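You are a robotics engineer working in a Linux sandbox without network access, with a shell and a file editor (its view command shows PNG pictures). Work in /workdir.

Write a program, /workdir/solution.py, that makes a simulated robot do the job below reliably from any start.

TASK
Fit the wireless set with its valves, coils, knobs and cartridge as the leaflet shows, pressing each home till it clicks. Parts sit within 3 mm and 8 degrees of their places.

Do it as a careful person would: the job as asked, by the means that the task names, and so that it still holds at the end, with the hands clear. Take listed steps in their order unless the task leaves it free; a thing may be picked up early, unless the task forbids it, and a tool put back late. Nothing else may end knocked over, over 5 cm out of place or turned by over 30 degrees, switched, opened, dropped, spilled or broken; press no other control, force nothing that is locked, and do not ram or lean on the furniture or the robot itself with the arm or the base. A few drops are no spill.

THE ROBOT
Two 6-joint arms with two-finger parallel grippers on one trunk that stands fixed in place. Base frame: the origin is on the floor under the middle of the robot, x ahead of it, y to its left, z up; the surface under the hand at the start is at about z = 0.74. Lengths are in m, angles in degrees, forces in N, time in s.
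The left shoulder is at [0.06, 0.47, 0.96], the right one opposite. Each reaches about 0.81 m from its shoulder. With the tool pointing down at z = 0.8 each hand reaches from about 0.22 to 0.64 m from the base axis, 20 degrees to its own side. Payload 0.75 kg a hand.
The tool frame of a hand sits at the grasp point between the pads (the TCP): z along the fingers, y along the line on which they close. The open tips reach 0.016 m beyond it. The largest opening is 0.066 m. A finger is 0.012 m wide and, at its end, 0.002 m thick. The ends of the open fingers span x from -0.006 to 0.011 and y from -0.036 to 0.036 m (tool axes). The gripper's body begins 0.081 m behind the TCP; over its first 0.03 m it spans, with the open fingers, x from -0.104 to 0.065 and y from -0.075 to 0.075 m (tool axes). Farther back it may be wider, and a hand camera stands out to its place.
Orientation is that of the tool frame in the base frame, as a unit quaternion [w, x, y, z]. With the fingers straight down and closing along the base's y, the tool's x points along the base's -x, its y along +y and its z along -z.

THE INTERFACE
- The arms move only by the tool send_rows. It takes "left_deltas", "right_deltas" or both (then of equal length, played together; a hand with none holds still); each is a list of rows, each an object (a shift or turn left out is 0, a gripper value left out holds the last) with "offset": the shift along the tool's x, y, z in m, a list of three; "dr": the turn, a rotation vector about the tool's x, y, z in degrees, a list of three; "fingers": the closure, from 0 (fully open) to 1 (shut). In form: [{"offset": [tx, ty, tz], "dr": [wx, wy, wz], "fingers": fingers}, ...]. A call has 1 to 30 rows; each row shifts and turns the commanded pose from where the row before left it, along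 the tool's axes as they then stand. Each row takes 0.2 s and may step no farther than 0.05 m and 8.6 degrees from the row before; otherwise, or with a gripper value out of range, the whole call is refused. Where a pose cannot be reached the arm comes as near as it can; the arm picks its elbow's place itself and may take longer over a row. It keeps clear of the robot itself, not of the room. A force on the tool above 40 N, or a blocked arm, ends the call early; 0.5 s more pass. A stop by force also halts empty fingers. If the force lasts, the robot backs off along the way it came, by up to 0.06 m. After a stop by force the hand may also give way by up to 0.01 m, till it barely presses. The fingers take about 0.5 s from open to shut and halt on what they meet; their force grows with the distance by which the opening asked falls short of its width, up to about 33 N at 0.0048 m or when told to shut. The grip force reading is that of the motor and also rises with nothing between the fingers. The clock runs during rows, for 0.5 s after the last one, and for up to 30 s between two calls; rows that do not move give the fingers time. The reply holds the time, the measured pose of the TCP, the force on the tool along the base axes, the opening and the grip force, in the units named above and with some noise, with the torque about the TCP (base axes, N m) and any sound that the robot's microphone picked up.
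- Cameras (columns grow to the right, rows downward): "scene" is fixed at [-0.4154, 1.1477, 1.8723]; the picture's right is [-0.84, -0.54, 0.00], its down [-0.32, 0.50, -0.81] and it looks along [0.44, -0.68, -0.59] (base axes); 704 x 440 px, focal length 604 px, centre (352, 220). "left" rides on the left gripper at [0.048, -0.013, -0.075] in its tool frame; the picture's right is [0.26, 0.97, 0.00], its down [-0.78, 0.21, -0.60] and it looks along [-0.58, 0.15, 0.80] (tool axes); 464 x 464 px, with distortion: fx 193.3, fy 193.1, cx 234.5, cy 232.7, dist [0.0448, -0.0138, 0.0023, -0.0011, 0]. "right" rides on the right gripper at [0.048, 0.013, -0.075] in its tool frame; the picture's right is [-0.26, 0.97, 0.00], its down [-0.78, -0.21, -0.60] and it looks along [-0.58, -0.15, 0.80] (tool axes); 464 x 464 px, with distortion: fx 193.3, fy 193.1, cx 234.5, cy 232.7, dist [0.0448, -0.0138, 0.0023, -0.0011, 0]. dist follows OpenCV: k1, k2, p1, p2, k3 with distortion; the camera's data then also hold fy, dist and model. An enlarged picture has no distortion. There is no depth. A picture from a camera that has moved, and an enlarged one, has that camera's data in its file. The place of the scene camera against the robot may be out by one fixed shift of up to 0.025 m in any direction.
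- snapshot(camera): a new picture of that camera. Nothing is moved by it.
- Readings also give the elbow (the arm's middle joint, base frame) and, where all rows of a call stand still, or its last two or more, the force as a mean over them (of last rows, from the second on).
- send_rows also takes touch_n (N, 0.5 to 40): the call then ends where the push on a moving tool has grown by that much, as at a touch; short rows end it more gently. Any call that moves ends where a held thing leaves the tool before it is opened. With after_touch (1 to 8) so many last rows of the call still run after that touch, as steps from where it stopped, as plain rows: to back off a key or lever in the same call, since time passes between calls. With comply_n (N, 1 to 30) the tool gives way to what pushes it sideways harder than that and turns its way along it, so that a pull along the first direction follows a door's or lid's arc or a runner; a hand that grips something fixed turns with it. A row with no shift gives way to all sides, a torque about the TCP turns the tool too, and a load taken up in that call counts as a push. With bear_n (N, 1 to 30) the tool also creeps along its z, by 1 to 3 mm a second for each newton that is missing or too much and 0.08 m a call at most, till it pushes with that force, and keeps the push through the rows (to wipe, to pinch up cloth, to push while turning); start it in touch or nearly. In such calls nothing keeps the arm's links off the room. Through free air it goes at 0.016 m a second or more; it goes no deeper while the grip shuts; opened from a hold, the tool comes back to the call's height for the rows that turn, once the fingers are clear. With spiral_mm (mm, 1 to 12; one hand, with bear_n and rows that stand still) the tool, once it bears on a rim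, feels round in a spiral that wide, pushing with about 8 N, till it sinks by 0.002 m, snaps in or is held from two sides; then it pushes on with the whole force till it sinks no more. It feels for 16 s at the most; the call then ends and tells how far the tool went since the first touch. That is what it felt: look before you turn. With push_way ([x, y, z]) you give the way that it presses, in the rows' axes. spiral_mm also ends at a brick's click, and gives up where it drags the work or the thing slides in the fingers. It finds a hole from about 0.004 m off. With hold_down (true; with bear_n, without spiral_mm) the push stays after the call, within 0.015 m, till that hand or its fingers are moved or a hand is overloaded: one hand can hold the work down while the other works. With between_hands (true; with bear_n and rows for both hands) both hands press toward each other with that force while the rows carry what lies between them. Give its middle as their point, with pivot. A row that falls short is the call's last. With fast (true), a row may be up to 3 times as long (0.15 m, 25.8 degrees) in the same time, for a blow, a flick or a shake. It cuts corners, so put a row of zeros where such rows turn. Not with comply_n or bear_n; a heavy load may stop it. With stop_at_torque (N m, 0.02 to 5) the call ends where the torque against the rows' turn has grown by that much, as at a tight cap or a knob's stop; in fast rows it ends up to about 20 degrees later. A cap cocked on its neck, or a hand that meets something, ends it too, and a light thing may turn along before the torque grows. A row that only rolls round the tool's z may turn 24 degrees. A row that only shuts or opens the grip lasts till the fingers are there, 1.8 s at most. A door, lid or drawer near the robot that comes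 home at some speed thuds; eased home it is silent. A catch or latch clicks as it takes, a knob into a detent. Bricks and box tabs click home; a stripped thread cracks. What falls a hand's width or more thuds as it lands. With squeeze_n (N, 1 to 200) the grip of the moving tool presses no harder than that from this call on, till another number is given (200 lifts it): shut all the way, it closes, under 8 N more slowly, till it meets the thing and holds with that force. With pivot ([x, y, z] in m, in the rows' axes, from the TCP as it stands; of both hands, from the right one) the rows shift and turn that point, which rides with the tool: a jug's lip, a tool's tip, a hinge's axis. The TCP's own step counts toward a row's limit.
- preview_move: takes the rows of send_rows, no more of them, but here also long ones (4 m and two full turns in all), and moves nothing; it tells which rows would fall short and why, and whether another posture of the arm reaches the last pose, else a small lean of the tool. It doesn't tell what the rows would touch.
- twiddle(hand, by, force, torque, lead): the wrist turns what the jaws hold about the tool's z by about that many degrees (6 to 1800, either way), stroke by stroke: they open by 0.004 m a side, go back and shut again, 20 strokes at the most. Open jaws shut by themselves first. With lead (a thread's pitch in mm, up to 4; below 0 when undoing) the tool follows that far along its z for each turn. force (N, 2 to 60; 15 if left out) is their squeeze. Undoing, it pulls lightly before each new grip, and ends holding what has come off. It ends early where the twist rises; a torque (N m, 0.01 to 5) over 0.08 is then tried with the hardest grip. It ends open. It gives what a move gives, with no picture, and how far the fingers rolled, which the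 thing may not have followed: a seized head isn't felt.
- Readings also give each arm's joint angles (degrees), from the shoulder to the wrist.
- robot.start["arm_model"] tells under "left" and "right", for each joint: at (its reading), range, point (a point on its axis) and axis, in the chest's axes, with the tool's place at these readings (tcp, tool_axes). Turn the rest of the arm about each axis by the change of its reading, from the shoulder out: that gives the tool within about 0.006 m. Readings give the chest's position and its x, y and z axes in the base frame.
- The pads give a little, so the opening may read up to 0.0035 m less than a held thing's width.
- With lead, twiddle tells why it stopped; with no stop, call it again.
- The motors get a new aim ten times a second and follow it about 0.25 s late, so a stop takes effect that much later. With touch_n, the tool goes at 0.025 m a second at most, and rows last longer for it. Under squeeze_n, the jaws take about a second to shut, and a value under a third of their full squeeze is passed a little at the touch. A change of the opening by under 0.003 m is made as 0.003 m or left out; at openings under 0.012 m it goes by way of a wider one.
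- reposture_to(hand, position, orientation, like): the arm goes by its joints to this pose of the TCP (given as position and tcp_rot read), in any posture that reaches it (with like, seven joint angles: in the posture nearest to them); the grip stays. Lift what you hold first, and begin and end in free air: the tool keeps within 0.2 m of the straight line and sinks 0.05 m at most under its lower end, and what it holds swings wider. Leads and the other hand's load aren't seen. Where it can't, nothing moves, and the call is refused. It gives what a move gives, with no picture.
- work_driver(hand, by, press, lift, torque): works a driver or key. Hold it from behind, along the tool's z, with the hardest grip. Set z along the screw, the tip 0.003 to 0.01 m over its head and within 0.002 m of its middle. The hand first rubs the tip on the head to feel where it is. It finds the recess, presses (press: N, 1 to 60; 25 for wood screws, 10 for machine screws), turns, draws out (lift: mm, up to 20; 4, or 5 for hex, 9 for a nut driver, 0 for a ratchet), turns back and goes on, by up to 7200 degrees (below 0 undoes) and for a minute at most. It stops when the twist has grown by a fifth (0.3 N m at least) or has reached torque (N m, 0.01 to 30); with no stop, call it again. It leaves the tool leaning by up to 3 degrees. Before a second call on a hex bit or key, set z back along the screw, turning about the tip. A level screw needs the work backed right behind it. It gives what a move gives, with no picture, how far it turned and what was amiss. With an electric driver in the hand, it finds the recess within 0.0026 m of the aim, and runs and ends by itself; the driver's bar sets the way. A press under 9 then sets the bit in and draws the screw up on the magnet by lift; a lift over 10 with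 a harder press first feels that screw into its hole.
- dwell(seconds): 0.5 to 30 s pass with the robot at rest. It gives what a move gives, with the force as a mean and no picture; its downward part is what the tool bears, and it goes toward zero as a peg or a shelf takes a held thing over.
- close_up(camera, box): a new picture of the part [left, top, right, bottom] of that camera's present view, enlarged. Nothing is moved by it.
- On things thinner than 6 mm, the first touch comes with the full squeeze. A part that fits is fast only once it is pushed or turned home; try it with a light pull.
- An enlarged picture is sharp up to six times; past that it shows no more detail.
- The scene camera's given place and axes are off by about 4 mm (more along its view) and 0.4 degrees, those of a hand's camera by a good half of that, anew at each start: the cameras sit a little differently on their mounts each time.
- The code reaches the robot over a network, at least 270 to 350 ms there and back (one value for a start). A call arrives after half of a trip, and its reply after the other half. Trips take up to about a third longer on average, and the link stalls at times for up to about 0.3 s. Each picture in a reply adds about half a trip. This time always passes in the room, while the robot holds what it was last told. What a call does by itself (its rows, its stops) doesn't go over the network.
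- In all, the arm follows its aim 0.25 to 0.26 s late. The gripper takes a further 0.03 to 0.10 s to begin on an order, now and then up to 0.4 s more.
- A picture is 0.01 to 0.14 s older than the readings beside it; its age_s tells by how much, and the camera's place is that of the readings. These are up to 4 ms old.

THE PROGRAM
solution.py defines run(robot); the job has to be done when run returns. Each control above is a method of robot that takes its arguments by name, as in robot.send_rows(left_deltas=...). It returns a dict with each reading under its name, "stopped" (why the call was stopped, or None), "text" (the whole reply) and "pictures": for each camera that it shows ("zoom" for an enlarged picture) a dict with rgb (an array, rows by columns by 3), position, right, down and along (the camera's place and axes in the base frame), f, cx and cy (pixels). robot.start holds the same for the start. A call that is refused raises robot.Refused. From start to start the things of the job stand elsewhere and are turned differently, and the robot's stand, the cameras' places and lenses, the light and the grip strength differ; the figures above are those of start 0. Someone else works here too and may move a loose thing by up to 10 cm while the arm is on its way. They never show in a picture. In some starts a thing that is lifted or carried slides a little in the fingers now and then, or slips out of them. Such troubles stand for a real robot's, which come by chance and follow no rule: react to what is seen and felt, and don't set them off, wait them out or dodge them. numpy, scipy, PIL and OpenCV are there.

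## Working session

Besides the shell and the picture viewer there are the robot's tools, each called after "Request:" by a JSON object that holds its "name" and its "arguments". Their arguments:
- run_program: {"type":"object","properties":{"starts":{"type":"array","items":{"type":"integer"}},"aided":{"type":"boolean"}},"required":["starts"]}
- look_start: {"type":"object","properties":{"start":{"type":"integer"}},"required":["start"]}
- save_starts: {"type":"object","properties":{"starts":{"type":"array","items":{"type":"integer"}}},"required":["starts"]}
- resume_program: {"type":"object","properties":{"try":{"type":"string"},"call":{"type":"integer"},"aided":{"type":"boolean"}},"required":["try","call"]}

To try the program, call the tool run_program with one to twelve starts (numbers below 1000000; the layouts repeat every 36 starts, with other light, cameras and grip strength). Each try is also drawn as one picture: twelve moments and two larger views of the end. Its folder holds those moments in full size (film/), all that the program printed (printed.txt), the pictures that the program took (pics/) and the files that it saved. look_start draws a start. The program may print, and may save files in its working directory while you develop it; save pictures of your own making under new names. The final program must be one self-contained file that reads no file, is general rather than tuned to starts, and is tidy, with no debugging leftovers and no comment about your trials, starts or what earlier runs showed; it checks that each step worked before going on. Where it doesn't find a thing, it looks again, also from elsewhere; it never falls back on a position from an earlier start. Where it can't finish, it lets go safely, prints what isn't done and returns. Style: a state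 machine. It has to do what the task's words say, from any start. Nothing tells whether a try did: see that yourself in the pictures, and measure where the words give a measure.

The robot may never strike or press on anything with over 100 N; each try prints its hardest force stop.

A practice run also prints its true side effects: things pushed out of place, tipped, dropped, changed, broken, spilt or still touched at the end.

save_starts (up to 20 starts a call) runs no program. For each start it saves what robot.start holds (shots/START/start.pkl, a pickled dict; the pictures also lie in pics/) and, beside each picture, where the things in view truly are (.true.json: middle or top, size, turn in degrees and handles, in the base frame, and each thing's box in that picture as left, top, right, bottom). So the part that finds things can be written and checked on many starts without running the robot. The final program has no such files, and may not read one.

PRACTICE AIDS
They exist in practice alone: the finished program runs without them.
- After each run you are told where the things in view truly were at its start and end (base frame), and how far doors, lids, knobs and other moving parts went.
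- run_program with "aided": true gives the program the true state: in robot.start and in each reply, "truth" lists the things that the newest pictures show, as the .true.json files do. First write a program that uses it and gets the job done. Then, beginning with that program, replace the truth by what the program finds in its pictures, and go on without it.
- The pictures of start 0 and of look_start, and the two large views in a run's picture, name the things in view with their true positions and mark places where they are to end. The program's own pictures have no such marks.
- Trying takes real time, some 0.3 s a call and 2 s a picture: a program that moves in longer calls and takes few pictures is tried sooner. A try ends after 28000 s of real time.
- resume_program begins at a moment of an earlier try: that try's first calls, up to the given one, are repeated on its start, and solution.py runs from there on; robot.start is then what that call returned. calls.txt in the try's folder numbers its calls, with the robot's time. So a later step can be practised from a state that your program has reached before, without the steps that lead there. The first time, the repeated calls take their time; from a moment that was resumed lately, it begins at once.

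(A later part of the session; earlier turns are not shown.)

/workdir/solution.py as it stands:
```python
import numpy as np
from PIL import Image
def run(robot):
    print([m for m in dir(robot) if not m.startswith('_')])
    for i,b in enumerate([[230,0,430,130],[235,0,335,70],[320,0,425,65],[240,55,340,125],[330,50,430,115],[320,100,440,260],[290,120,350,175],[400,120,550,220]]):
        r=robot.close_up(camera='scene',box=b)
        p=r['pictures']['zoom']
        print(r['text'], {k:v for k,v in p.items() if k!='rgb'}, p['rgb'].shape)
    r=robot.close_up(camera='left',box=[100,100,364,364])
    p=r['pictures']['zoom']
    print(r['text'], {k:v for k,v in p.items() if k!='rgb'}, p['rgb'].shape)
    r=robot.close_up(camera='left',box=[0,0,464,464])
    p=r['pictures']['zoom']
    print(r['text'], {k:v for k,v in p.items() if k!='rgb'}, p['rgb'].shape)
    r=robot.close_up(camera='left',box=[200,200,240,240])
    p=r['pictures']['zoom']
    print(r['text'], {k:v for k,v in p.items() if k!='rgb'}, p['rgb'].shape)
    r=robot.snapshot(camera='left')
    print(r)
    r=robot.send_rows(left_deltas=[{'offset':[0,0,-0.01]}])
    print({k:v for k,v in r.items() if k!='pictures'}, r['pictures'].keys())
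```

```bash
cd /workdir; ls -R runs/003_start2; cat runs/003_start2/calls.txt; cut -c1-600 runs/003_start2/printed.txt | grep -v '^left_\|^right_\|^chest' | head -40
```

```text
runs/003_start2:
calls.txt
film
film.png
pics
printed.txt
solution.py

runs/003_start2/film:
00_0s.png
01_0s.png
02_0s.png
03_5s.png
04_5s.png
05_5s.png
06_5s.png
07_5s.png
08_5s.png
09_7s.png
10_7s.png
11_7s.png

runs/003_start2/pics:
000_left.json
000_left.png
000_right.json
000_right.png
000_scene.json
000_scene.png
001_zoom.json
001_zoom.png
002_zoom.json
002_zoom.png
003_zoom.json
003_zoom.png
004_zoom.json
004_zoom.png
005_zoom.json
005_zoom.png
006_zoom.json
006_zoom.png
007_zoom.json
007_zoom.png
008_zoom.json
008_zoom.png
009_zoom.json
009_zoom.png
010_zoom.json
010_zoom.png
011_zoom.json
011_zoom.png
013_left.json
013_left.png
1 0.2 s close_up
2 0.8 s close_up
3 1.2 s close_up
4 1.8 s close_up
5 2.3 s close_up
6 2.8 s close_up
7 3.2 s close_up
8 3.8 s close_up
9 4.2 s close_up
10 4.7 s close_up
11 5.2 s close_up
12 5.8 s snapshot
13 7.0 s send_rows
['Refused', 'start']
3.38 times; it has an f, cx and cy of its own {'position': array([ 0.269 , -0.0561,  1.8205]), 'right': array([-0.167, -0.986,  0.   ]), 'down': array([-0.9786,  0.1658, -0.1218]), 'along': array([ 0.1201, -0.0203, -0.9926]), 'f': 1352.1, 'cx': 426.5, 'cy': 744.6, 'age_s': 0.126} (440, 704, 3)
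6.29 times; it has an f, cx and cy of its own {'position': array([ 0.269 , -0.0561,  1.8205]), 'right': array([-0.167, -0.986,  0.   ]), 'down': array([-0.9786,  0.1658, -0.1218]), 'along': array([ 0.1201, -0.0203, -0.9926]), 'f': 2511.1, 'cx': 773.1, 'cy': 1382.9, 'age_s': 0.114} (440, 704, 3)
6.70 times; it has an f, cx and cy of its own {'position': array([ 0.269 , -0.0561,  1.8205]), 'right': array([-0.167, -0.986,  0.   ]), 'down': array([-0.9786,  0.1658, -0.1218]), 'along': array([ 0.1201, -0.0203, -0.9926]), 'f': 2678.5, 'cx': 214.6, 'cy': 1475.0, 'age_s': 0.063} (440, 704, 3)
6.29 times; it has an f, cx and cy of its own {'position': array([ 0.269 , -0.0561,  1.8205]), 'right': array([-0.167, -0.986,  0.   ]), 'down': array([-0.9786,  0.1658, -0.1218]), 'along': array([ 0.1201, -0.0203, -0.9926]), 'f': 2511.1, 'cx': 741.7, 'cy': 1037.1, 'age_s': 0.098} (440, 704, 3)
6.77 times; it has an f, cx and cy of its own {'position': array([ 0.269 , -0.0561,  1.8205]), 'right': array([-0.167, -0.986,  0.   ]), 'down': array([-0.9786,  0.1658, -0.1218]), 'along': array([ 0.1201, -0.0203, -0.9926]), 'f': 2704.2, 'cx': 162.5, 'cy': 1150.8, 'age_s': 0.077} (440, 704, 3)
2.75 times; it has an f, cx and cy of its own {'position': array([ 0.269 , -0.0561,  1.8205]), 'right': array([-0.167, -0.986,  0.   ]), 'down': array([-0.9786,  0.1658, -0.1218]), 'along': array([ 0.1201, -0.0203, -0.9926]), 'f': 1098.6, 'cx': 275.0, 'cy': 330.0, 'age_s': 0.112} (440, 704, 3)
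8.00 times; it has an f, cx and cy of its own {'position': array([ 0.269 , -0.0561,  1.8205]), 'right': array([-0.167, -0.986,  0.   ]), 'down': array([-0.9786,  0.1658, -0.1218]), 'along': array([ 0.1201, -0.0203, -0.9926]), 'f': 3195.9, 'cx': 608.0, 'cy': 800.0, 'age_s': 0.07} (440, 704, 3)
4.40 times; it has an f, cx and cy of its own {'position': array([ 0.269 , -0.0561,  1.8205]), 'right': array([-0.167, -0.986,  0.   ]), 'down': array([-0.9786,  0.1658, -0.1218]), 'along': array([ 0.1201, -0.0203, -0.9926]), 'f': 1757.8, 'cx': -189.2, 'cy': 440.0, 'age_s': 0.125} (440, 704, 3)
1.79 times; it has an f, cx and cy of its own {'position': array([0.3014, 0.0369, 1.0504]), 'right': array([-0.2514,  0.9675,  0.0251]), 'down': array([0.7859, 0.1889, 0.5887]), 'along': array([ 0.565 ,  0.1678, -0.8079]), 'f': 345.3, 'cx': 235.7, 'cy': 234.1, 'age_s': 0.017} (464, 464, 3)
1.01 times; it has an f, cx and cy of its own {'position': array([0.3014, 0.0369, 1.0505]), 'right': array([-0.2514,  0.9675,  0.0251]), 'down': array([0.7859, 0.1889, 0.5887]), 'along': array([ 0.565 ,  0.1678, -0.8079]), 'f': 195.3, 'cx': 233.3, 'cy': 235.5, 'age_s': 0.019} (464, 464, 3)
11.57 times; it has an f, cx and cy of its own {'position': array([0.3014, 0.0369, 1.0505]), 'right': array([-0.2514,  0.9675,  0.0251]), 'down': array([0.7859, 0.1889, 0.5888]), 'along': array([ 0.565 ,  0.1678, -0.8079]), 'f': 2237.3, 'cx': 399.3, 'cy': 379.0, 'age_s': 0.044} (464, 464, 3)
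{'stopped': None, 'text': 'taken', 'taken': '', 'truth': [{'name': 'wireless set', 'centre': [0.49, -0.154, 0.782], 'size': [0.38, 0.21, 0.084], 'yaw': 177.0, 'tilt': 0, 'foot_top_z': [0.74, 0.824]}, {'name': 'radio valve', 'centre': [0.367, -0.448, 0.758], 'size': [0.038, 0.038, 0.1], 'yaw': 111.0, 'tilt': 85, 'foot_top_z': [0.731, 0.785]}, {'name': 'radio valve', 'centre': [0.331, -0.389, 0.758], 'size': [0.038, 0.038, 0.1], 'yaw': 71.0, 'tilt': 86, 'foot_top_z': [0.732, 0.783]}, {'name': 'radio valve', 'centre': [0.432, -0.327, 0.758], 'size': [0.038, 0.038, 0.1], 'yaw': -180.0, 'tilt': 86,
        [137,  97,  58],
        [137,  96,  57],
        ...,
        [ 43,  37,  29],
        [ 42,  37,  28],
        [ 43,  39,  28]],

       [[136,  96,  57],
        [135,  96,  55],
        [135,  95,  54],
        ...,
        [ 46,  40,  31],
        [ 44,  38,  29],
        [ 43,  38,  29]],

       [[137,  96,  57],
        [136,  96,  56],
        [134,  95,  54],
        ...,
        [ 45,  39,  28],
        [ 46,  39,  29],
        [ 43,  37,  28]],

       ...,

       [[203, 190, 174],
        [201, 189, 172],
```

```bash
cd /workdir; cat > mont.py <<'EOF'
import sys
from PIL import Image, ImageDraw
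def mont(files,out,cols=3,scale=1.0,label=True):
    ims=[Image.open(f).convert('RGB') for f in files]
    if scale!=1: ims=[i.resize((int(i.width*scale),int(i.height*scale)),Image.LANCZOS) for i in ims]
    w=max(i.width for i in ims);h=max(i.height for i in ims)
    rows=(len(ims)+cols-1)//cols
    W=Image.new('RGB',(w*cols,h*rows))
    for k,i in enumerate(ims):
        if label: ImageDraw.Draw(i).text((3,3),files[k].split('/')[-1],fill=(0,255,255))
        W.paste(i,(w*(k%cols),h*(k//cols)))
    W.save(out)
if __name__=='__main__':
    mont(sys.argv[4:],sys.argv[1],int(sys.argv[2]),float(sys.argv[3]))
EOF
python3 mont.py v/m.png 2 1.3 runs/003_start2/pics/00[2-5]_zoom.png; python3 mont.py v/m2.png 2 1.2 runs/003_start2/pics/00[6-9]_zoom.png
```

```text
(no output)
```

View /workdir/v/m.png

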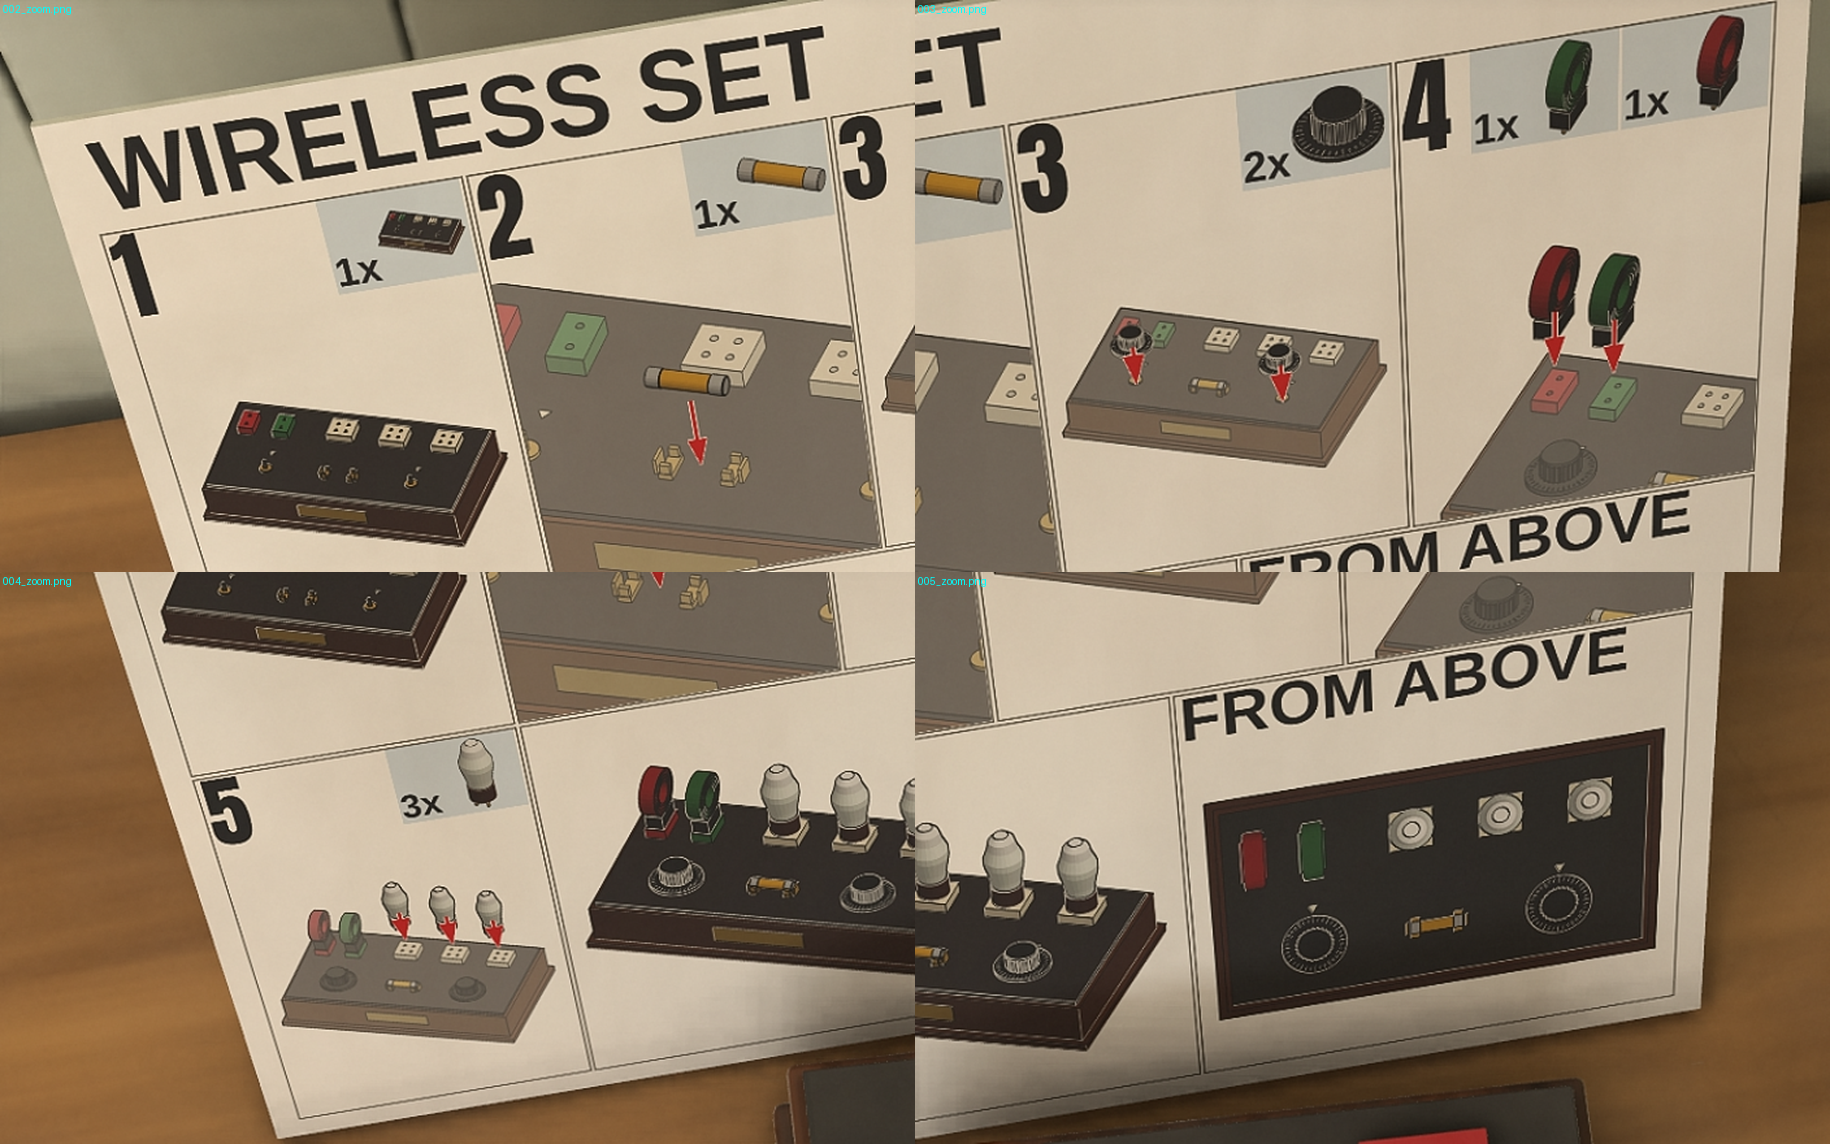

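View /workdir/v/m2.png

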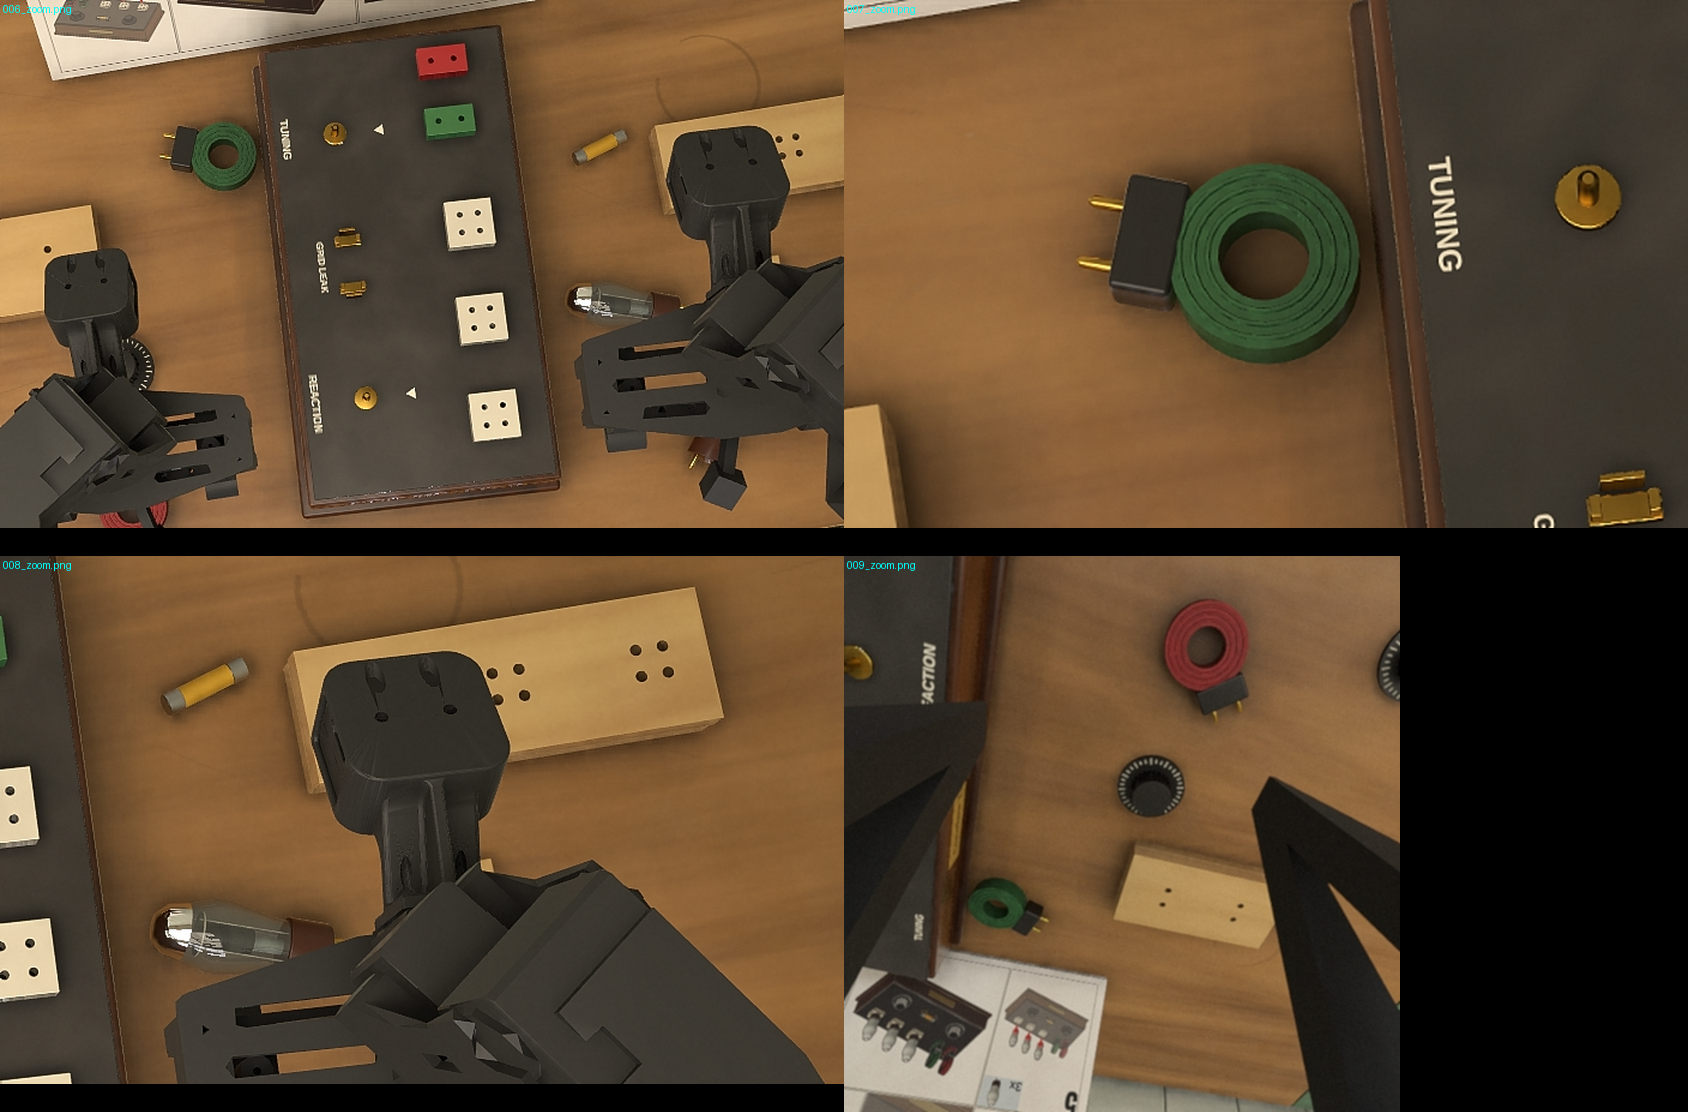

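View /workdir/runs/003_start2/film.png

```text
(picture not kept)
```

```bash
cd /workdir; cat > lay.py <<'EOF'
import json, pickle, numpy as np, cv2
S=520
def P(x,y): return (int((0.62-y)*S/1.32*1.0),int((0.95-x)*S/1.32))
tiles=[]
for i in range(36):
    im=np.full((330,S,3),255,np.uint8)
    th={}
    for c in('scene','left','right'):
        for t in json.load(open(f'shots/{i}/pics/000_{c}.true.json'))['things']: th[(t['name'],tuple(t['centre']))]=t
    s=pickle.load(open(f'shots/{i}/start.pkl','rb'))
    for t in th.values():
        sz=t['size']; y=np.radians(t['yaw']); c=np.array(t['centre'][:2])
        n=t['name']
        col={'wireless set':(0,0,0),'radio valve':(200,0,200),'red coil':(0,0,255),'green coil':(0,160,0),'tuning knob':(80,80,80),'yellow cartridge':(0,180,255)}.get(n,(100,150,200))
        if t['tilt']>45: cv2.circle(im,P(*c),int(sz[2]/2*S/1.32),col,1)
        elif n=='tuning knob': cv2.circle(im,P(*c),int(sz[0]/2*S/1.32),col,-1)
        else:
            R=np.array([[np.cos(y),-np.sin(y)],[np.sin(y),np.cos(y)]])
            pts=[P(*(c+R@np.array([a*sz[0]/2,b*sz[1]/2]))) for a,b in((1,1),(1,-1),(-1,-1),(-1,1))]
            cv2.polylines(im,[np.array(pts)],True,col,2)
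            if n=='wireless set':
                for (a,b,cc) in[(-.15,.055,(0,0,255)),(-.1,.055,(0,160,0)),(-.02,.055,(200,0,200)),(.055,.055,(200,0,200)),(.13,.055,(200,0,200)),(-.1,-.035,(80,80,80)),(.1,-.035,(80,80,80)),(0,-.04,(0,180,255))]:
                    cv2.circle(im,P(*(c+R@np.array([a,b]))),4,cc,-1)
                print(i,t['centre'],t['yaw'],'cam',np.round(s['pictures']['scene']['position'],2),round(s['pictures']['scene']['f']),s['arm_model']['left']['point'][1],s['arm_model']['right']['point'][1],s['chest position'],[ (k[0],k[1][:2],v['yaw']) for k,v in th.items() if k[0]=='leaflet'], len(th))
    cv2.putText(im,str(i),(5,20),0,0.7,(255,0,0),2)
    for y in(.47,-.47): cv2.circle(im,P(.12,y),5,(255,0,0),-1)
    cv2.rectangle(im,(0,0),(S-1,329),(0,0,0),1)
    tiles.append(im)
for k in range(2):
    cv2.imwrite(f'v/lay{k}.png',np.vstack([np.hstack(tiles[k*18+r*3:k*18+r*3+3]) for r in range(6)]))
cv2.imwrite('v/lay.png',cv2.resize(np.vstack([np.hstack(tiles[r*6:r*6+6]) for r in range(6)]),None,fx=.66,fy=.66,interpolation=cv2.INTER_AREA))
EOF
python3 lay.py
```

```text
0 [0.414, -0.041, 0.782] -94.0 cam [-0.42  1.15  1.87] 604 [0.06, 0.47, 0.0] [0.06, -0.47, 0.0] [-0.0, 0.0002, 0.96] [] 11
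1 [0.431, -0.049, 0.782] -89.0 cam [0.23 0.48 1.67] 401 [0.06, 0.47, 0.0] [0.06, -0.47, 0.0] [-0.0001, 0.0001, 0.9598] [('leaflet', (0.751, -0.081), -94.0)] 13
2 [0.49, -0.154, 0.782] 177.0 cam [ 0.27 -0.06  1.82] 400 [0.06, 0.47, 0.0] [0.06, -0.47, 0.0] [-0.0001, 0.0001, 0.9599] [] 11
3 [0.44, -0.046, 0.782] -90.0 cam [-0.02  0.61  2.03] 604 [0.06, 0.47, 0.0] [0.06, -0.47, 0.0] [0.0, 0.0, 0.96] [('leaflet', (0.669, 0.065), -90.0)] 12
4 [0.359, -0.089, 0.782] 91.0 cam [-0.17  0.87  2.22] 604 [0.06, 0.47, 0.0] [0.06, -0.47, 0.0] [-0.0001, -0.0001, 0.96] [('leaflet', (0.751, -0.071), -90.0)] 13
5 [0.416, -0.092, 0.782] 176.0 cam [-0.15  0.89  2.21] 604 [0.06, 0.47, 0.0] [0.06, -0.47, 0.0] [0.0, 0.0002, 0.9601] [] 12
6 [0.414, 0.049, 0.782] 1.0 cam [0.13 0.75 1.42] 485 [0.06, 0.47, 0.0] [0.06, -0.47, 0.0] [-0.0, -0.0001, 0.96] [] 12
7 [0.4, -0.059, 0.782] -94.0 cam [-0.39  1.13  1.98] 604 [0.06, 0.47, 0.0] [0.06, -0.47, 0.0] [0.0001, 0.0, 0.9601] [] 12
8 [0.44, -0.046, 0.782] -90.0 cam [-0.35  0.99  2.08] 604 [0.06, 0.47, 0.0] [0.06, -0.47, 0.0] [0.0001, 0.0001, 0.96] [] 12
9 [0.44, -0.146, 0.782] -90.0 cam [-0.25  1.07  2.09] 604 [0.06, 0.47, 0.0] [0.06, -0.47, 0.0] [0.0001, -0.0, 0.9597] [] 12
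10 [0.39, -0.096, 0.782] -90.0 cam [-0.23  0.45  1.82] 604 [0.06, 0.47, 0.0] [0.06, -0.47, 0.0] [-0.0001, 0.0001, 0.9599] [('leaflet', (0.71, -0.136), -88.0)] 13
11 [0.548, -0.103, 0.782] -90.0 cam [0.14 0.3  1.71] 457 [0.06, 0.47, 0.0] [0.06, -0.47, 0.0] [-0.0001, -0.0002, 0.9599] [] 12
12 [0.48, -0.095, 0.782] -87.0 cam [-0.48  0.91  2.02] 604 [0.06, 0.47, 0.0] [0.06, -0.47, 0.0] [0.0001, 0.0001, 0.9598] [] 12
13 [0.404, -0.077, 0.782] -91.0 cam [ 0.1  -0.21  1.81] 442 [0.06, 0.47, 0.0] [0.06, -0.47, 0.0] [-0.0001, 0.0002, 0.9601] [('leaflet', (0.682, -0.056), -93.0)] 13
14 [0.484, -0.04, 0.782] -89.0 cam [-0.29  1.15  2.  ] 604 [0.06, 0.47, 0.0] [0.06, -0.47, 0.0] [0.0001, 0.0, 0.9599] [('leaflet', (0.709, -0.046), -90.0)] 13
15 [0.472, -0.003, 0.782] -179.0 cam [-0.24  1.08  1.96] 604 [0.06, 0.47, 0.0] [0.06, -0.47, 0.0] [0.0002, 0.0, 0.96] [] 12
16 [0.42, -0.016, 0.782] 4.0 cam [-0.17  0.86  1.65] 604 [0.06, 0.47, 0.0] [0.06, -0.47, 0.0] [-0.0002, 0.0, 0.96] [] 12
17 [0.469, -0.156, 0.782] -93.0 cam [-0.08  0.91  2.17] 604 [0.06, 0.47, 0.0] [0.06, -0.47, 0.0] [-0.0, 0.0001, 0.96] [('leaflet', (0.737, -0.013), -94.0)] 13
18 [0.373, -0.07, 0.782] -90.0 cam [-0.26  0.79  2.3 ] 604 [0.06, 0.47, 0.0] [0.06, -0.47, 0.0] [0.0001, 0.0, 0.9598] [('leaflet', (0.702, -0.073), -91.0)] 13
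19 [0.44, -0.046, 0.782] -90.0 cam [-0.67  0.93  1.98] 604 [0.06, 0.47, 0.0] [0.06, -0.47, 0.0] [0.0, -0.0, 0.9601] [('leaflet', (0.763, -0.054), -89.0)] 13
20 [0.402, -0.089, 0.782] -91.0 cam [-0.05  1.28  1.84] 604 [0.06, 0.47, 0.0] [0.06, -0.47, 0.0] [-0.0002, 0.0, 0.9599] [('leaflet', (0.665, -0.034), -97.0)] 13
21 [0.409, -0.101, 0.782] 83.0 cam [-0.45  1.41  2.31] 604 [0.06, 0.47, 0.0] [0.06, -0.47, 0.0] [-0.0001, 0.0, 0.96] [] 11
22 [0.423, -0.082, 0.782] 0.0 cam [ 0.03 -0.3   2.21] 604 [0.06, 0.47, 0.0] [0.06, -0.47, 0.0] [-0.0002, 0.0, 0.9599] [] 11
23 [0.459, -0.055, 0.782] 84.0 cam [-0.01  0.74  1.96] 604 [0.06, 0.47, 0.0] [0.06, -0.47, 0.0] [-0.0, -0.0001, 0.96] [('leaflet', (0.731, -0.106), -96.0)] 13
24 [0.442, -0.029, 0.782] 88.0 cam [0.1  0.57 1.65] 428 [0.06, 0.47, 0.0] [0.06, -0.47, 0.0] [-0.0001, 0.0, 0.9599] [] 12
25 [0.429, -0.141, 0.782] -92.0 cam [-0.37  1.53  2.14] 604 [0.06, 0.47, 0.0] [0.06, -0.47, 0.0] [-0.0001, -0.0001, 0.96] [] 12
26 [0.473, -0.079, 0.782] -91.0 cam [-0.11  0.89  2.26] 604 [0.06, 0.47, 0.0] [0.06, -0.47, 0.0] [-0.0001, 0.0001, 0.9602] [] 11
27 [0.39, -0.046, 0.782] -90.0 cam [-0.5   0.83  2.19] 604 [0.06, 0.47, 0.0] [0.06, -0.47, 0.0] [-0.0001, 0.0, 0.9599] [('leaflet', (0.703, -0.013), -89.0)] 13
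28 [0.471, -0.133, 0.782] -95.0 cam [-0.08  0.72  1.8 ] 604 [0.06, 0.47, 0.0] [0.06, -0.47, 0.0] [0.0001, -0.0, 0.96] [('leaflet', (0.711, -0.229), -89.0)] 13
29 [0.555, -0.143, 0.782] -85.0 cam [0.22 0.37 1.71] 415 [0.06, 0.47, 0.0] [0.06, -0.47, 0.0] [-0.0001, 0.0001, 0.9598] [] 11
30 [0.445, -0.074, 0.782] -91.0 cam [0.19 0.74 1.39] 501 [0.06, 0.47, 0.0] [0.06, -0.47, 0.0] [0.0002, -0.0, 0.96] [('leaflet', (0.682, -0.018), -91.0)] 13
31 [0.418, -0.053, 0.782] -96.0 cam [-0.49  0.85  2.19] 604 [0.06, 0.47, 0.0] [0.06, -0.47, 0.0] [-0.0002, -0.0001, 0.9601] [('leaflet', (0.696, 0.018), -95.0)] 13
32 [0.442, -0.027, 0.782] -90.0 cam [0.22 0.67 1.46] 487 [0.06, 0.47, 0.0] [0.06, -0.47, 0.0] [-0.0, 0.0002, 0.96] [] 12
33 [0.435, -0.038, 0.782] -91.0 cam [-0.12  0.14  2.11] 604 [0.06, 0.47, 0.0] [0.06, -0.47, 0.0] [0.0001, -0.0001, 0.96] [('leaflet', (0.725, -0.036), -80.0)] 13
34 [0.472, 0.004, 0.782] -18.0 cam [-0.41  0.68  1.8 ] 604 [0.06, 0.47, 0.0] [0.06, -0.47, 0.0] [-0.0, -0.0001, 0.96] [] 12
35 [0.348, -0.143, 0.782] 92.0 cam [-0.15  0.41  1.53] 604 [0.06, 0.47, 0.0] [0.06, -0.47, 0.0] [0.0001, 0.0002, 0.96] [] 12
```

View /workdir/v/lay.png

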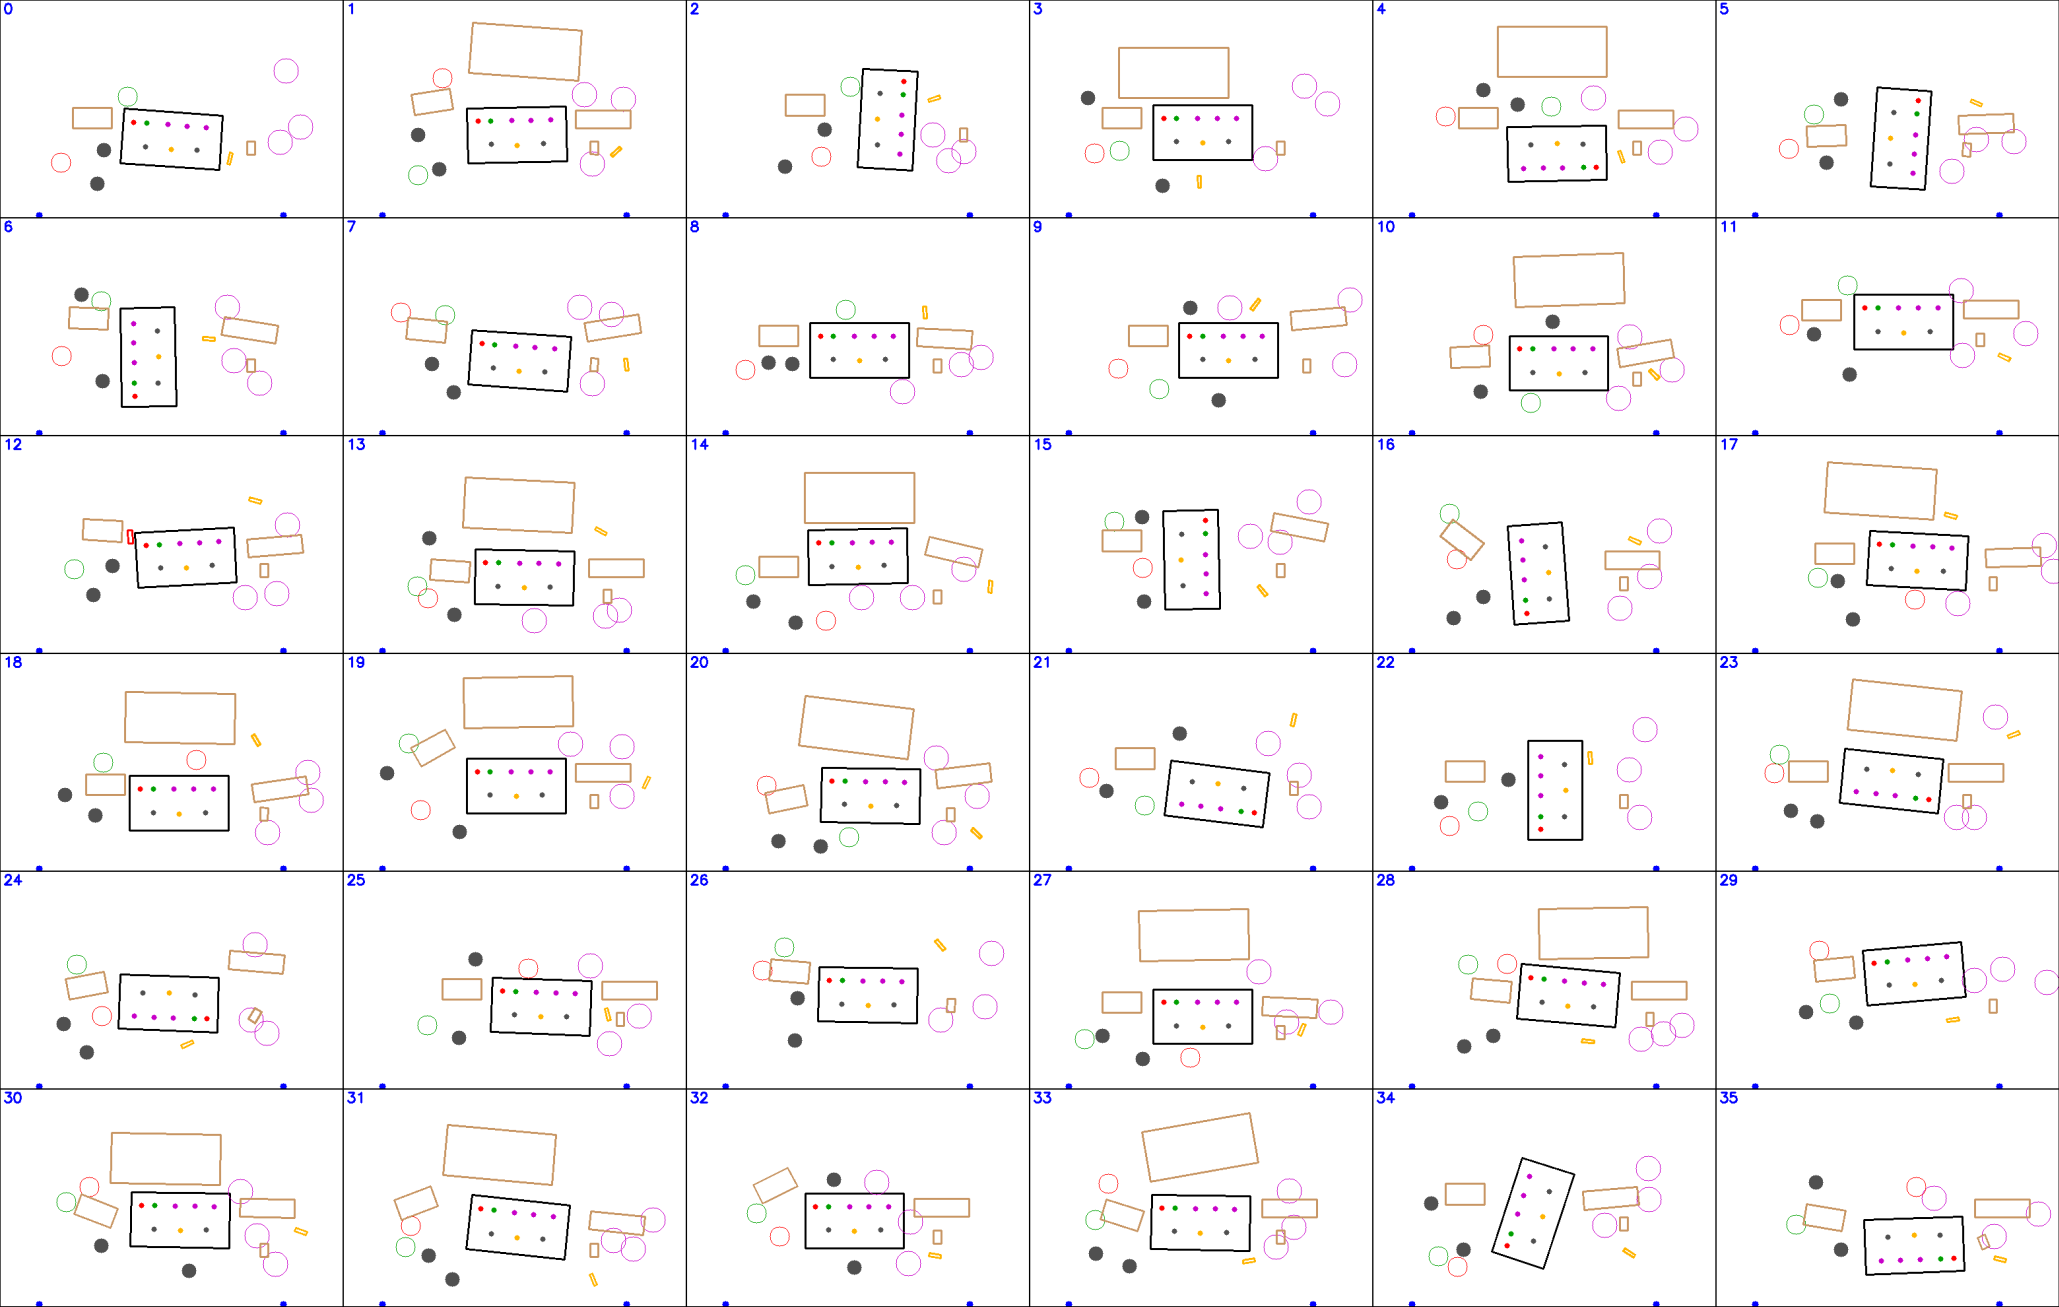

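```bash
cd /workdir; mkdir -p src
cat > src/dev0.py <<'EOF'
import numpy as np, pickle, os, sys, time
from scipy.spatial.transform import Rotation as Rot
def quat2R(q): return Rot.from_quat([q[1],q[2],q[3],q[0]]).as_matrix()
def mk(R,p):
    T=np.eye(4);T[:3,:3]=R;T[:3,3]=p;return T
def inv(T): return mk(T[:3,:3].T,-T[:3,:3].T@T[:3,3])
def rv(v): return Rot.from_rotvec(np.radians(v)).as_matrix()
DOWN=np.diag([-1.,1,-1])
LOG=[]
class Arm:
    def __init__(s,robot,side):
        s.r=robot;s.side=side;s.last=robot.start;s.cmd=s.pose()
    def pose(s): return mk(quat2R(s.last[s.side+'_tcp_rot']),s.last[s.side+'_position'])
    def rows(s,T,step=0.03,ang=7):
        d=inv(s.cmd)@T; w=Rot.from_matrix(d[:3,:3]).as_rotvec()
        n=max(1,int(np.ceil(max(np.linalg.norm(d[:3,3])/step,np.degrees(np.linalg.norm(w))/ang))))
        out=[];prev=np.eye(4)
        for i in range(1,n+1):
            c=mk(Rot.from_rotvec(w*i/n).as_matrix(),d[:3,3]*i/n); e=inv(prev)@c;prev=c
            out.append({'offset':e[:3,3].tolist(),'dr':np.degrees(Rot.from_matrix(e[:3,:3]).as_rotvec()).tolist()})
        return out
    def send(s,rows,**k):
        s.last=s.r.send_rows(**{s.side+'_deltas':rows},**k)
        LOG.append(dict(kind='move',side=s.side,cmd=s.cmd.copy(),rows=rows,k=k,r={a:b for a,b in s.last.items() if a!='pictures'}))
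        return s.last
    def go(s,T,step=0.03,ang=7,still=0,quiet=False,**k):
        rows=s.rows(T,step,ang)+[{}]*still; s.cmd=T.copy()
        for i in range(0,len(rows),30):
            r=s.send(rows[i:i+30],**k)
            if r['stopped']: print('STOP',r['stopped']);break
        if not quiet: s.show()
        return r
    def show(s):
        P=s.pose();r=s.last
        print(s.side,r['time'],'cmd',np.round(s.cmd[:3,3],4),'err mm',np.round((P[:3,3]-s.cmd[:3,3])*1e3,1),'deg',np.round(np.degrees(Rot.from_matrix(P[:3,:3]@s.cmd[:3,:3].T).as_rotvec()),2),'q',r[s.side+'_joint angles'],'F',r[s.side+'_wrist_force'],'w',r[s.side+'_width'])
    def grip(s,f,**k):
        r=s.send([{'fingers':f}],**k);s.show();return r
    def look(s,pts=None,half=None,tag=''):
        if pts is None: r=s.r.snapshot(camera=s.side);p=r['pictures'][s.side]
        else: r=s.r.close_up(camera=s.side,box=pts);p=r['pictures']['zoom']
        LOG.append(dict(kind='pic',side=s.side,tag=tag,pic=p,truth=r.get('truth'),r={a:b for a,b in s.last.items() if a!='pictures'}))
        return p
def aim(cam_side,pos,target,up=(0,0,1)):
    """tool pose that puts the hand camera at pos looking at target, tool x toward `up` side"""
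    sg=-1 if cam_side=='left' else 1
    C=np.array([[-sg*.2588,.9659,0],[-.7762,-sg*.208,-.5953],[-.575,-sg*.154,.8035]]).T
    z=np.array(target,float)-pos;z/=np.linalg.norm(z)
    y=-(np.array(up,float)-z*(z@up));y/=np.linalg.norm(y);x=np.cross(y,z)
    u,_,vt=np.linalg.svd(C);C=u@vt
    return mk(np.array([x,y,z]).T,pos)@inv(mk(C,[.048,sg*.013,-.075]))
def proj(p,X):
    d=np.array(X)-p['position'];z=d@p['along']
    return np.array([p['cx']+p['f']*(d@p['right'])/z,p['cy']+p['f']*(d@p['down'])/z])
def save(): pickle.dump(LOG,open('log.pkl','wb'))
EOF
cat > src/e1.py <<'EOF'
def run(robot):
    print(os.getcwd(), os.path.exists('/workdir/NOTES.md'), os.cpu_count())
    t=time.process_time(); a=np.random.rand(1000,1000); 
    for i in range(3): a@a
    s=0
    for i in range(3000000): s+=i
    print('cpu',time.process_time()-t)
    L=Arm(robot,'left');R=Arm(robot,'right')
    for A,y in((L,0.25),(R,-0.3)):
        A.go(A.cmd);A.go(A.cmd)
        T=mk(DOWN,[0.4,y,0.92]);A.go(T);A.go(T);A.go(T,still=5)
        print(A.last['text'])
        for ax in range(3):
            for d in[1,1,1,1,1,1,-1,-1,-1,-1,-1,-1,-1,-1,-1,-1,-1,-1,1,1,1,1,1,1]:
                T=T.copy();T[ax,3]+=d*0.002;A.go(T)
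    print(robot.preview_move(left_deltas=[{'offset':[-.5,0,0]}])['text'])
    save()
EOF
cat src/dev0.py src/e1.py > solution.py
```

```text
(no output)
```

Request:
{"name": "run_program", "arguments": {"starts": [2]}}

```text
start 2: the program ran to its end; ended at 168 s after 155 calls; force stops 0; side effects: none; picture: runs/004_start2/film.png
truly, at the start (base frame, m): wireless set middle [0.49, -0.154, 0.782], turned 177.0 degrees; radio valve middle [0.367, -0.448, 0.758], turned 111.0 degrees; radio valve middle [0.331, -0.389, 0.758], turned 71.0 degrees; radio valve middle [0.432, -0.327, 0.758], turned -180.0 degrees; red coil middle [0.347, 0.101, 0.749], turned -141.0 degrees; green coil middle [0.616, -0.011, 0.749], turned -110.0 degrees; tuning knob middle [0.31, 0.24, 0.751], turned -35.0 degrees; tuning knob middle [0.451, 0.088, 0.751], turned -104.0 degrees; yellow cartridge middle [0.57, -0.333, 0.746], turned 108.0 degrees; coil block middle [0.545, 0.164, 0.752], turned -90.0 degrees; cartridge rest middle [0.431, -0.446, 0.746], turned -90.0 degrees
truly, at the end (base frame, m): wireless set middle [0.49, -0.154, 0.782], turned 177.0 degrees; radio valve middle [0.367, -0.448, 0.758], turned 111.0 degrees; radio valve middle [0.331, -0.389, 0.758], turned 71.0 degrees; radio valve middle [0.432, -0.327, 0.758], turned -180.0 degrees; red coil middle [0.347, 0.101, 0.749], turned -141.0 degrees; green coil middle [0.616, -0.011, 0.749], turned -110.0 degrees; tuning knob middle [0.31, 0.24, 0.751], turned -35.0 degrees; tuning knob middle [0.451, 0.088, 0.751], turned -104.0 degrees; yellow cartridge middle [0.57, -0.333, 0.746], turned 108.0 degrees; cartridge rest middle [0.431, -0.446, 0.746], turned -90.0 degrees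; coil block middle [0.545, 0.164, 0.752], turned -90.0 degrees; valve block middle [0.54, -0.481, 0.752], turned -90.0 degrees; wooden key middle [0.395, 0.643, 0.747], turned -85.0 degrees
.0] F [1.4, -0.4, -0.1] w 0.0661
right 152.3 cmd [ 0.4   -0.3    0.924] err mm [1.5 0.3 1.5] deg [0.34 0.34 0.  ] q [26.3, 9.4, 0.0, 104.5, 0.5, 66.3, 26.0] F [3.7, 0.8, 1.0] w 0.0661
right 153.3 cmd [ 0.4   -0.3    0.922] err mm [2.7 0.8 2.6] deg [ 0.46 -0.11  0.  ] q [26.3, 9.4, 0.0, 104.6, 0.5, 65.7, 26.0] F [1.8, 0.7, 3.2] w 0.0661
right 154.4 cmd [ 0.4  -0.3   0.92] err mm [3.3 1.4 4. ] deg [ 0.57 -0.23  0.  ] q [26.3, 9.4, 0.0, 104.6, 0.5, 65.5, 26.0] F [0.5, 0.0, 2.6] w 0.0661
right 155.4 cmd [ 0.4   -0.3    0.918] err mm [3.4 1.2 5. ] deg [ 0.57 -0.34  0.  ] q [26.3, 9.5, 0.0, 104.7, 0.5, 65.2, 26.0] F [1.4, -0.9, 2.2] w 0.0661
right 156.5 cmd [ 0.4   -0.3    0.916] err mm [3.6 1.2 4.7] deg [ 0.57 -0.34  0.  ] q [26.3, 9.7, 0.0, 104.9, 0.5, 64.9, 26.0] F [0.9, 0.1, 3.4] w 0.0661
right 157.5 cmd [ 0.4   -0.3    0.914] err mm [3.6 1.3 5.4] deg [ 0.57 -0.34  0.  ] q [26.3, 9.9, 0.0, 105.0, 0.5, 64.6, 26.0] F [1.5, 0.0, 2.8] w 0.0661
right 158.6 cmd [ 0.4   -0.3    0.912] err mm [3.4 1.2 4.5] deg [ 0.57 -0.34  0.  ] q [26.3, 10.0, 0.0, 105.4, 0.5, 64.1, 26.0] F [0.4, -0.9, 3.7] w 0.0661
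right 159.6 cmd [ 0.4  -0.3   0.91] err mm [3.3 1.1 5.2] deg [ 0.57 -0.34  0.  ] q [26.3, 10.1, 0.0, 105.5, 0.5, 63.8, 26.1] F [1.1, 0.0, 2.7] w 0.0661
right 160.7 cmd [ 0.4   -0.3    0.908] err mm [3.1 1.4 4.7] deg [ 0.57 -0.34  0.  ] q [26.3, 10.4, 0.0, 105.7, 0.5, 63.5, 26.1] F [2.4, -0.6, 4.0] w 0.0661
right 161.7 cmd [ 0.4  -0.3   0.91] err mm [2.8 1.3 2.5] deg [ 0.46 -0.23  0.  ] q [26.3, 10.4, 0.0, 105.8, 0.5, 63.5, 26.1] F [0.9, -1.1, 1.5] w 0.0661
right 162.8 cmd [ 0.4   -0.3    0.912] err mm [1.3 0.4 0.3] deg [0.34 0.34 0.  ] q [26.3, 10.4, 0.0, 105.8, 0.5, 64.0, 26.1] F [-1.7, -0.5, -0.3] w 0.0661
right 163.9 cmd [ 0.4   -0.3    0.914] err mm [ 0.8  0.3 -1.7] deg [0.34 0.46 0.  ] q [26.3, 10.4, 0.0, 105.8, 0.5, 64.1, 26.1] F [1.0, 0.1, -0.9] w 0.0661
right 164.9 cmd [ 0.4   -0.3    0.916] err mm [-0.3 -0.2 -3.5] deg [0.11 0.69 0.  ] q [26.3, 10.4, 0.0, 105.8, 0.5, 64.5, 26.1] F [1.9, 0.4, -1.2] w 0.0661
right 166.0 cmd [ 0.4   -0.3    0.918] err mm [-1.4 -0.7 -5.4] deg [-0.11  1.03  0.  ] q [26.4, 10.4, 0.0, 105.8, 0.5, 64.9, 26.1] F [0.0, 0.7, -2.0] w 0.0661
right 167.0 cmd [ 0.4  -0.3   0.92] err mm [-2.1 -0.8 -7.2] deg [-0.11  1.15  0.  ] q [26.4, 10.3, 0.0, 105.7, 0.5, 65.1, 26.1] F [-0.4, 0.0, -3.7] w 0.0661
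left hand would fall short: row 1 (row 1: the arm is stretched; short by 0.299 m and 0.0 degrees; no clear posture reaches the last pose from here)
```

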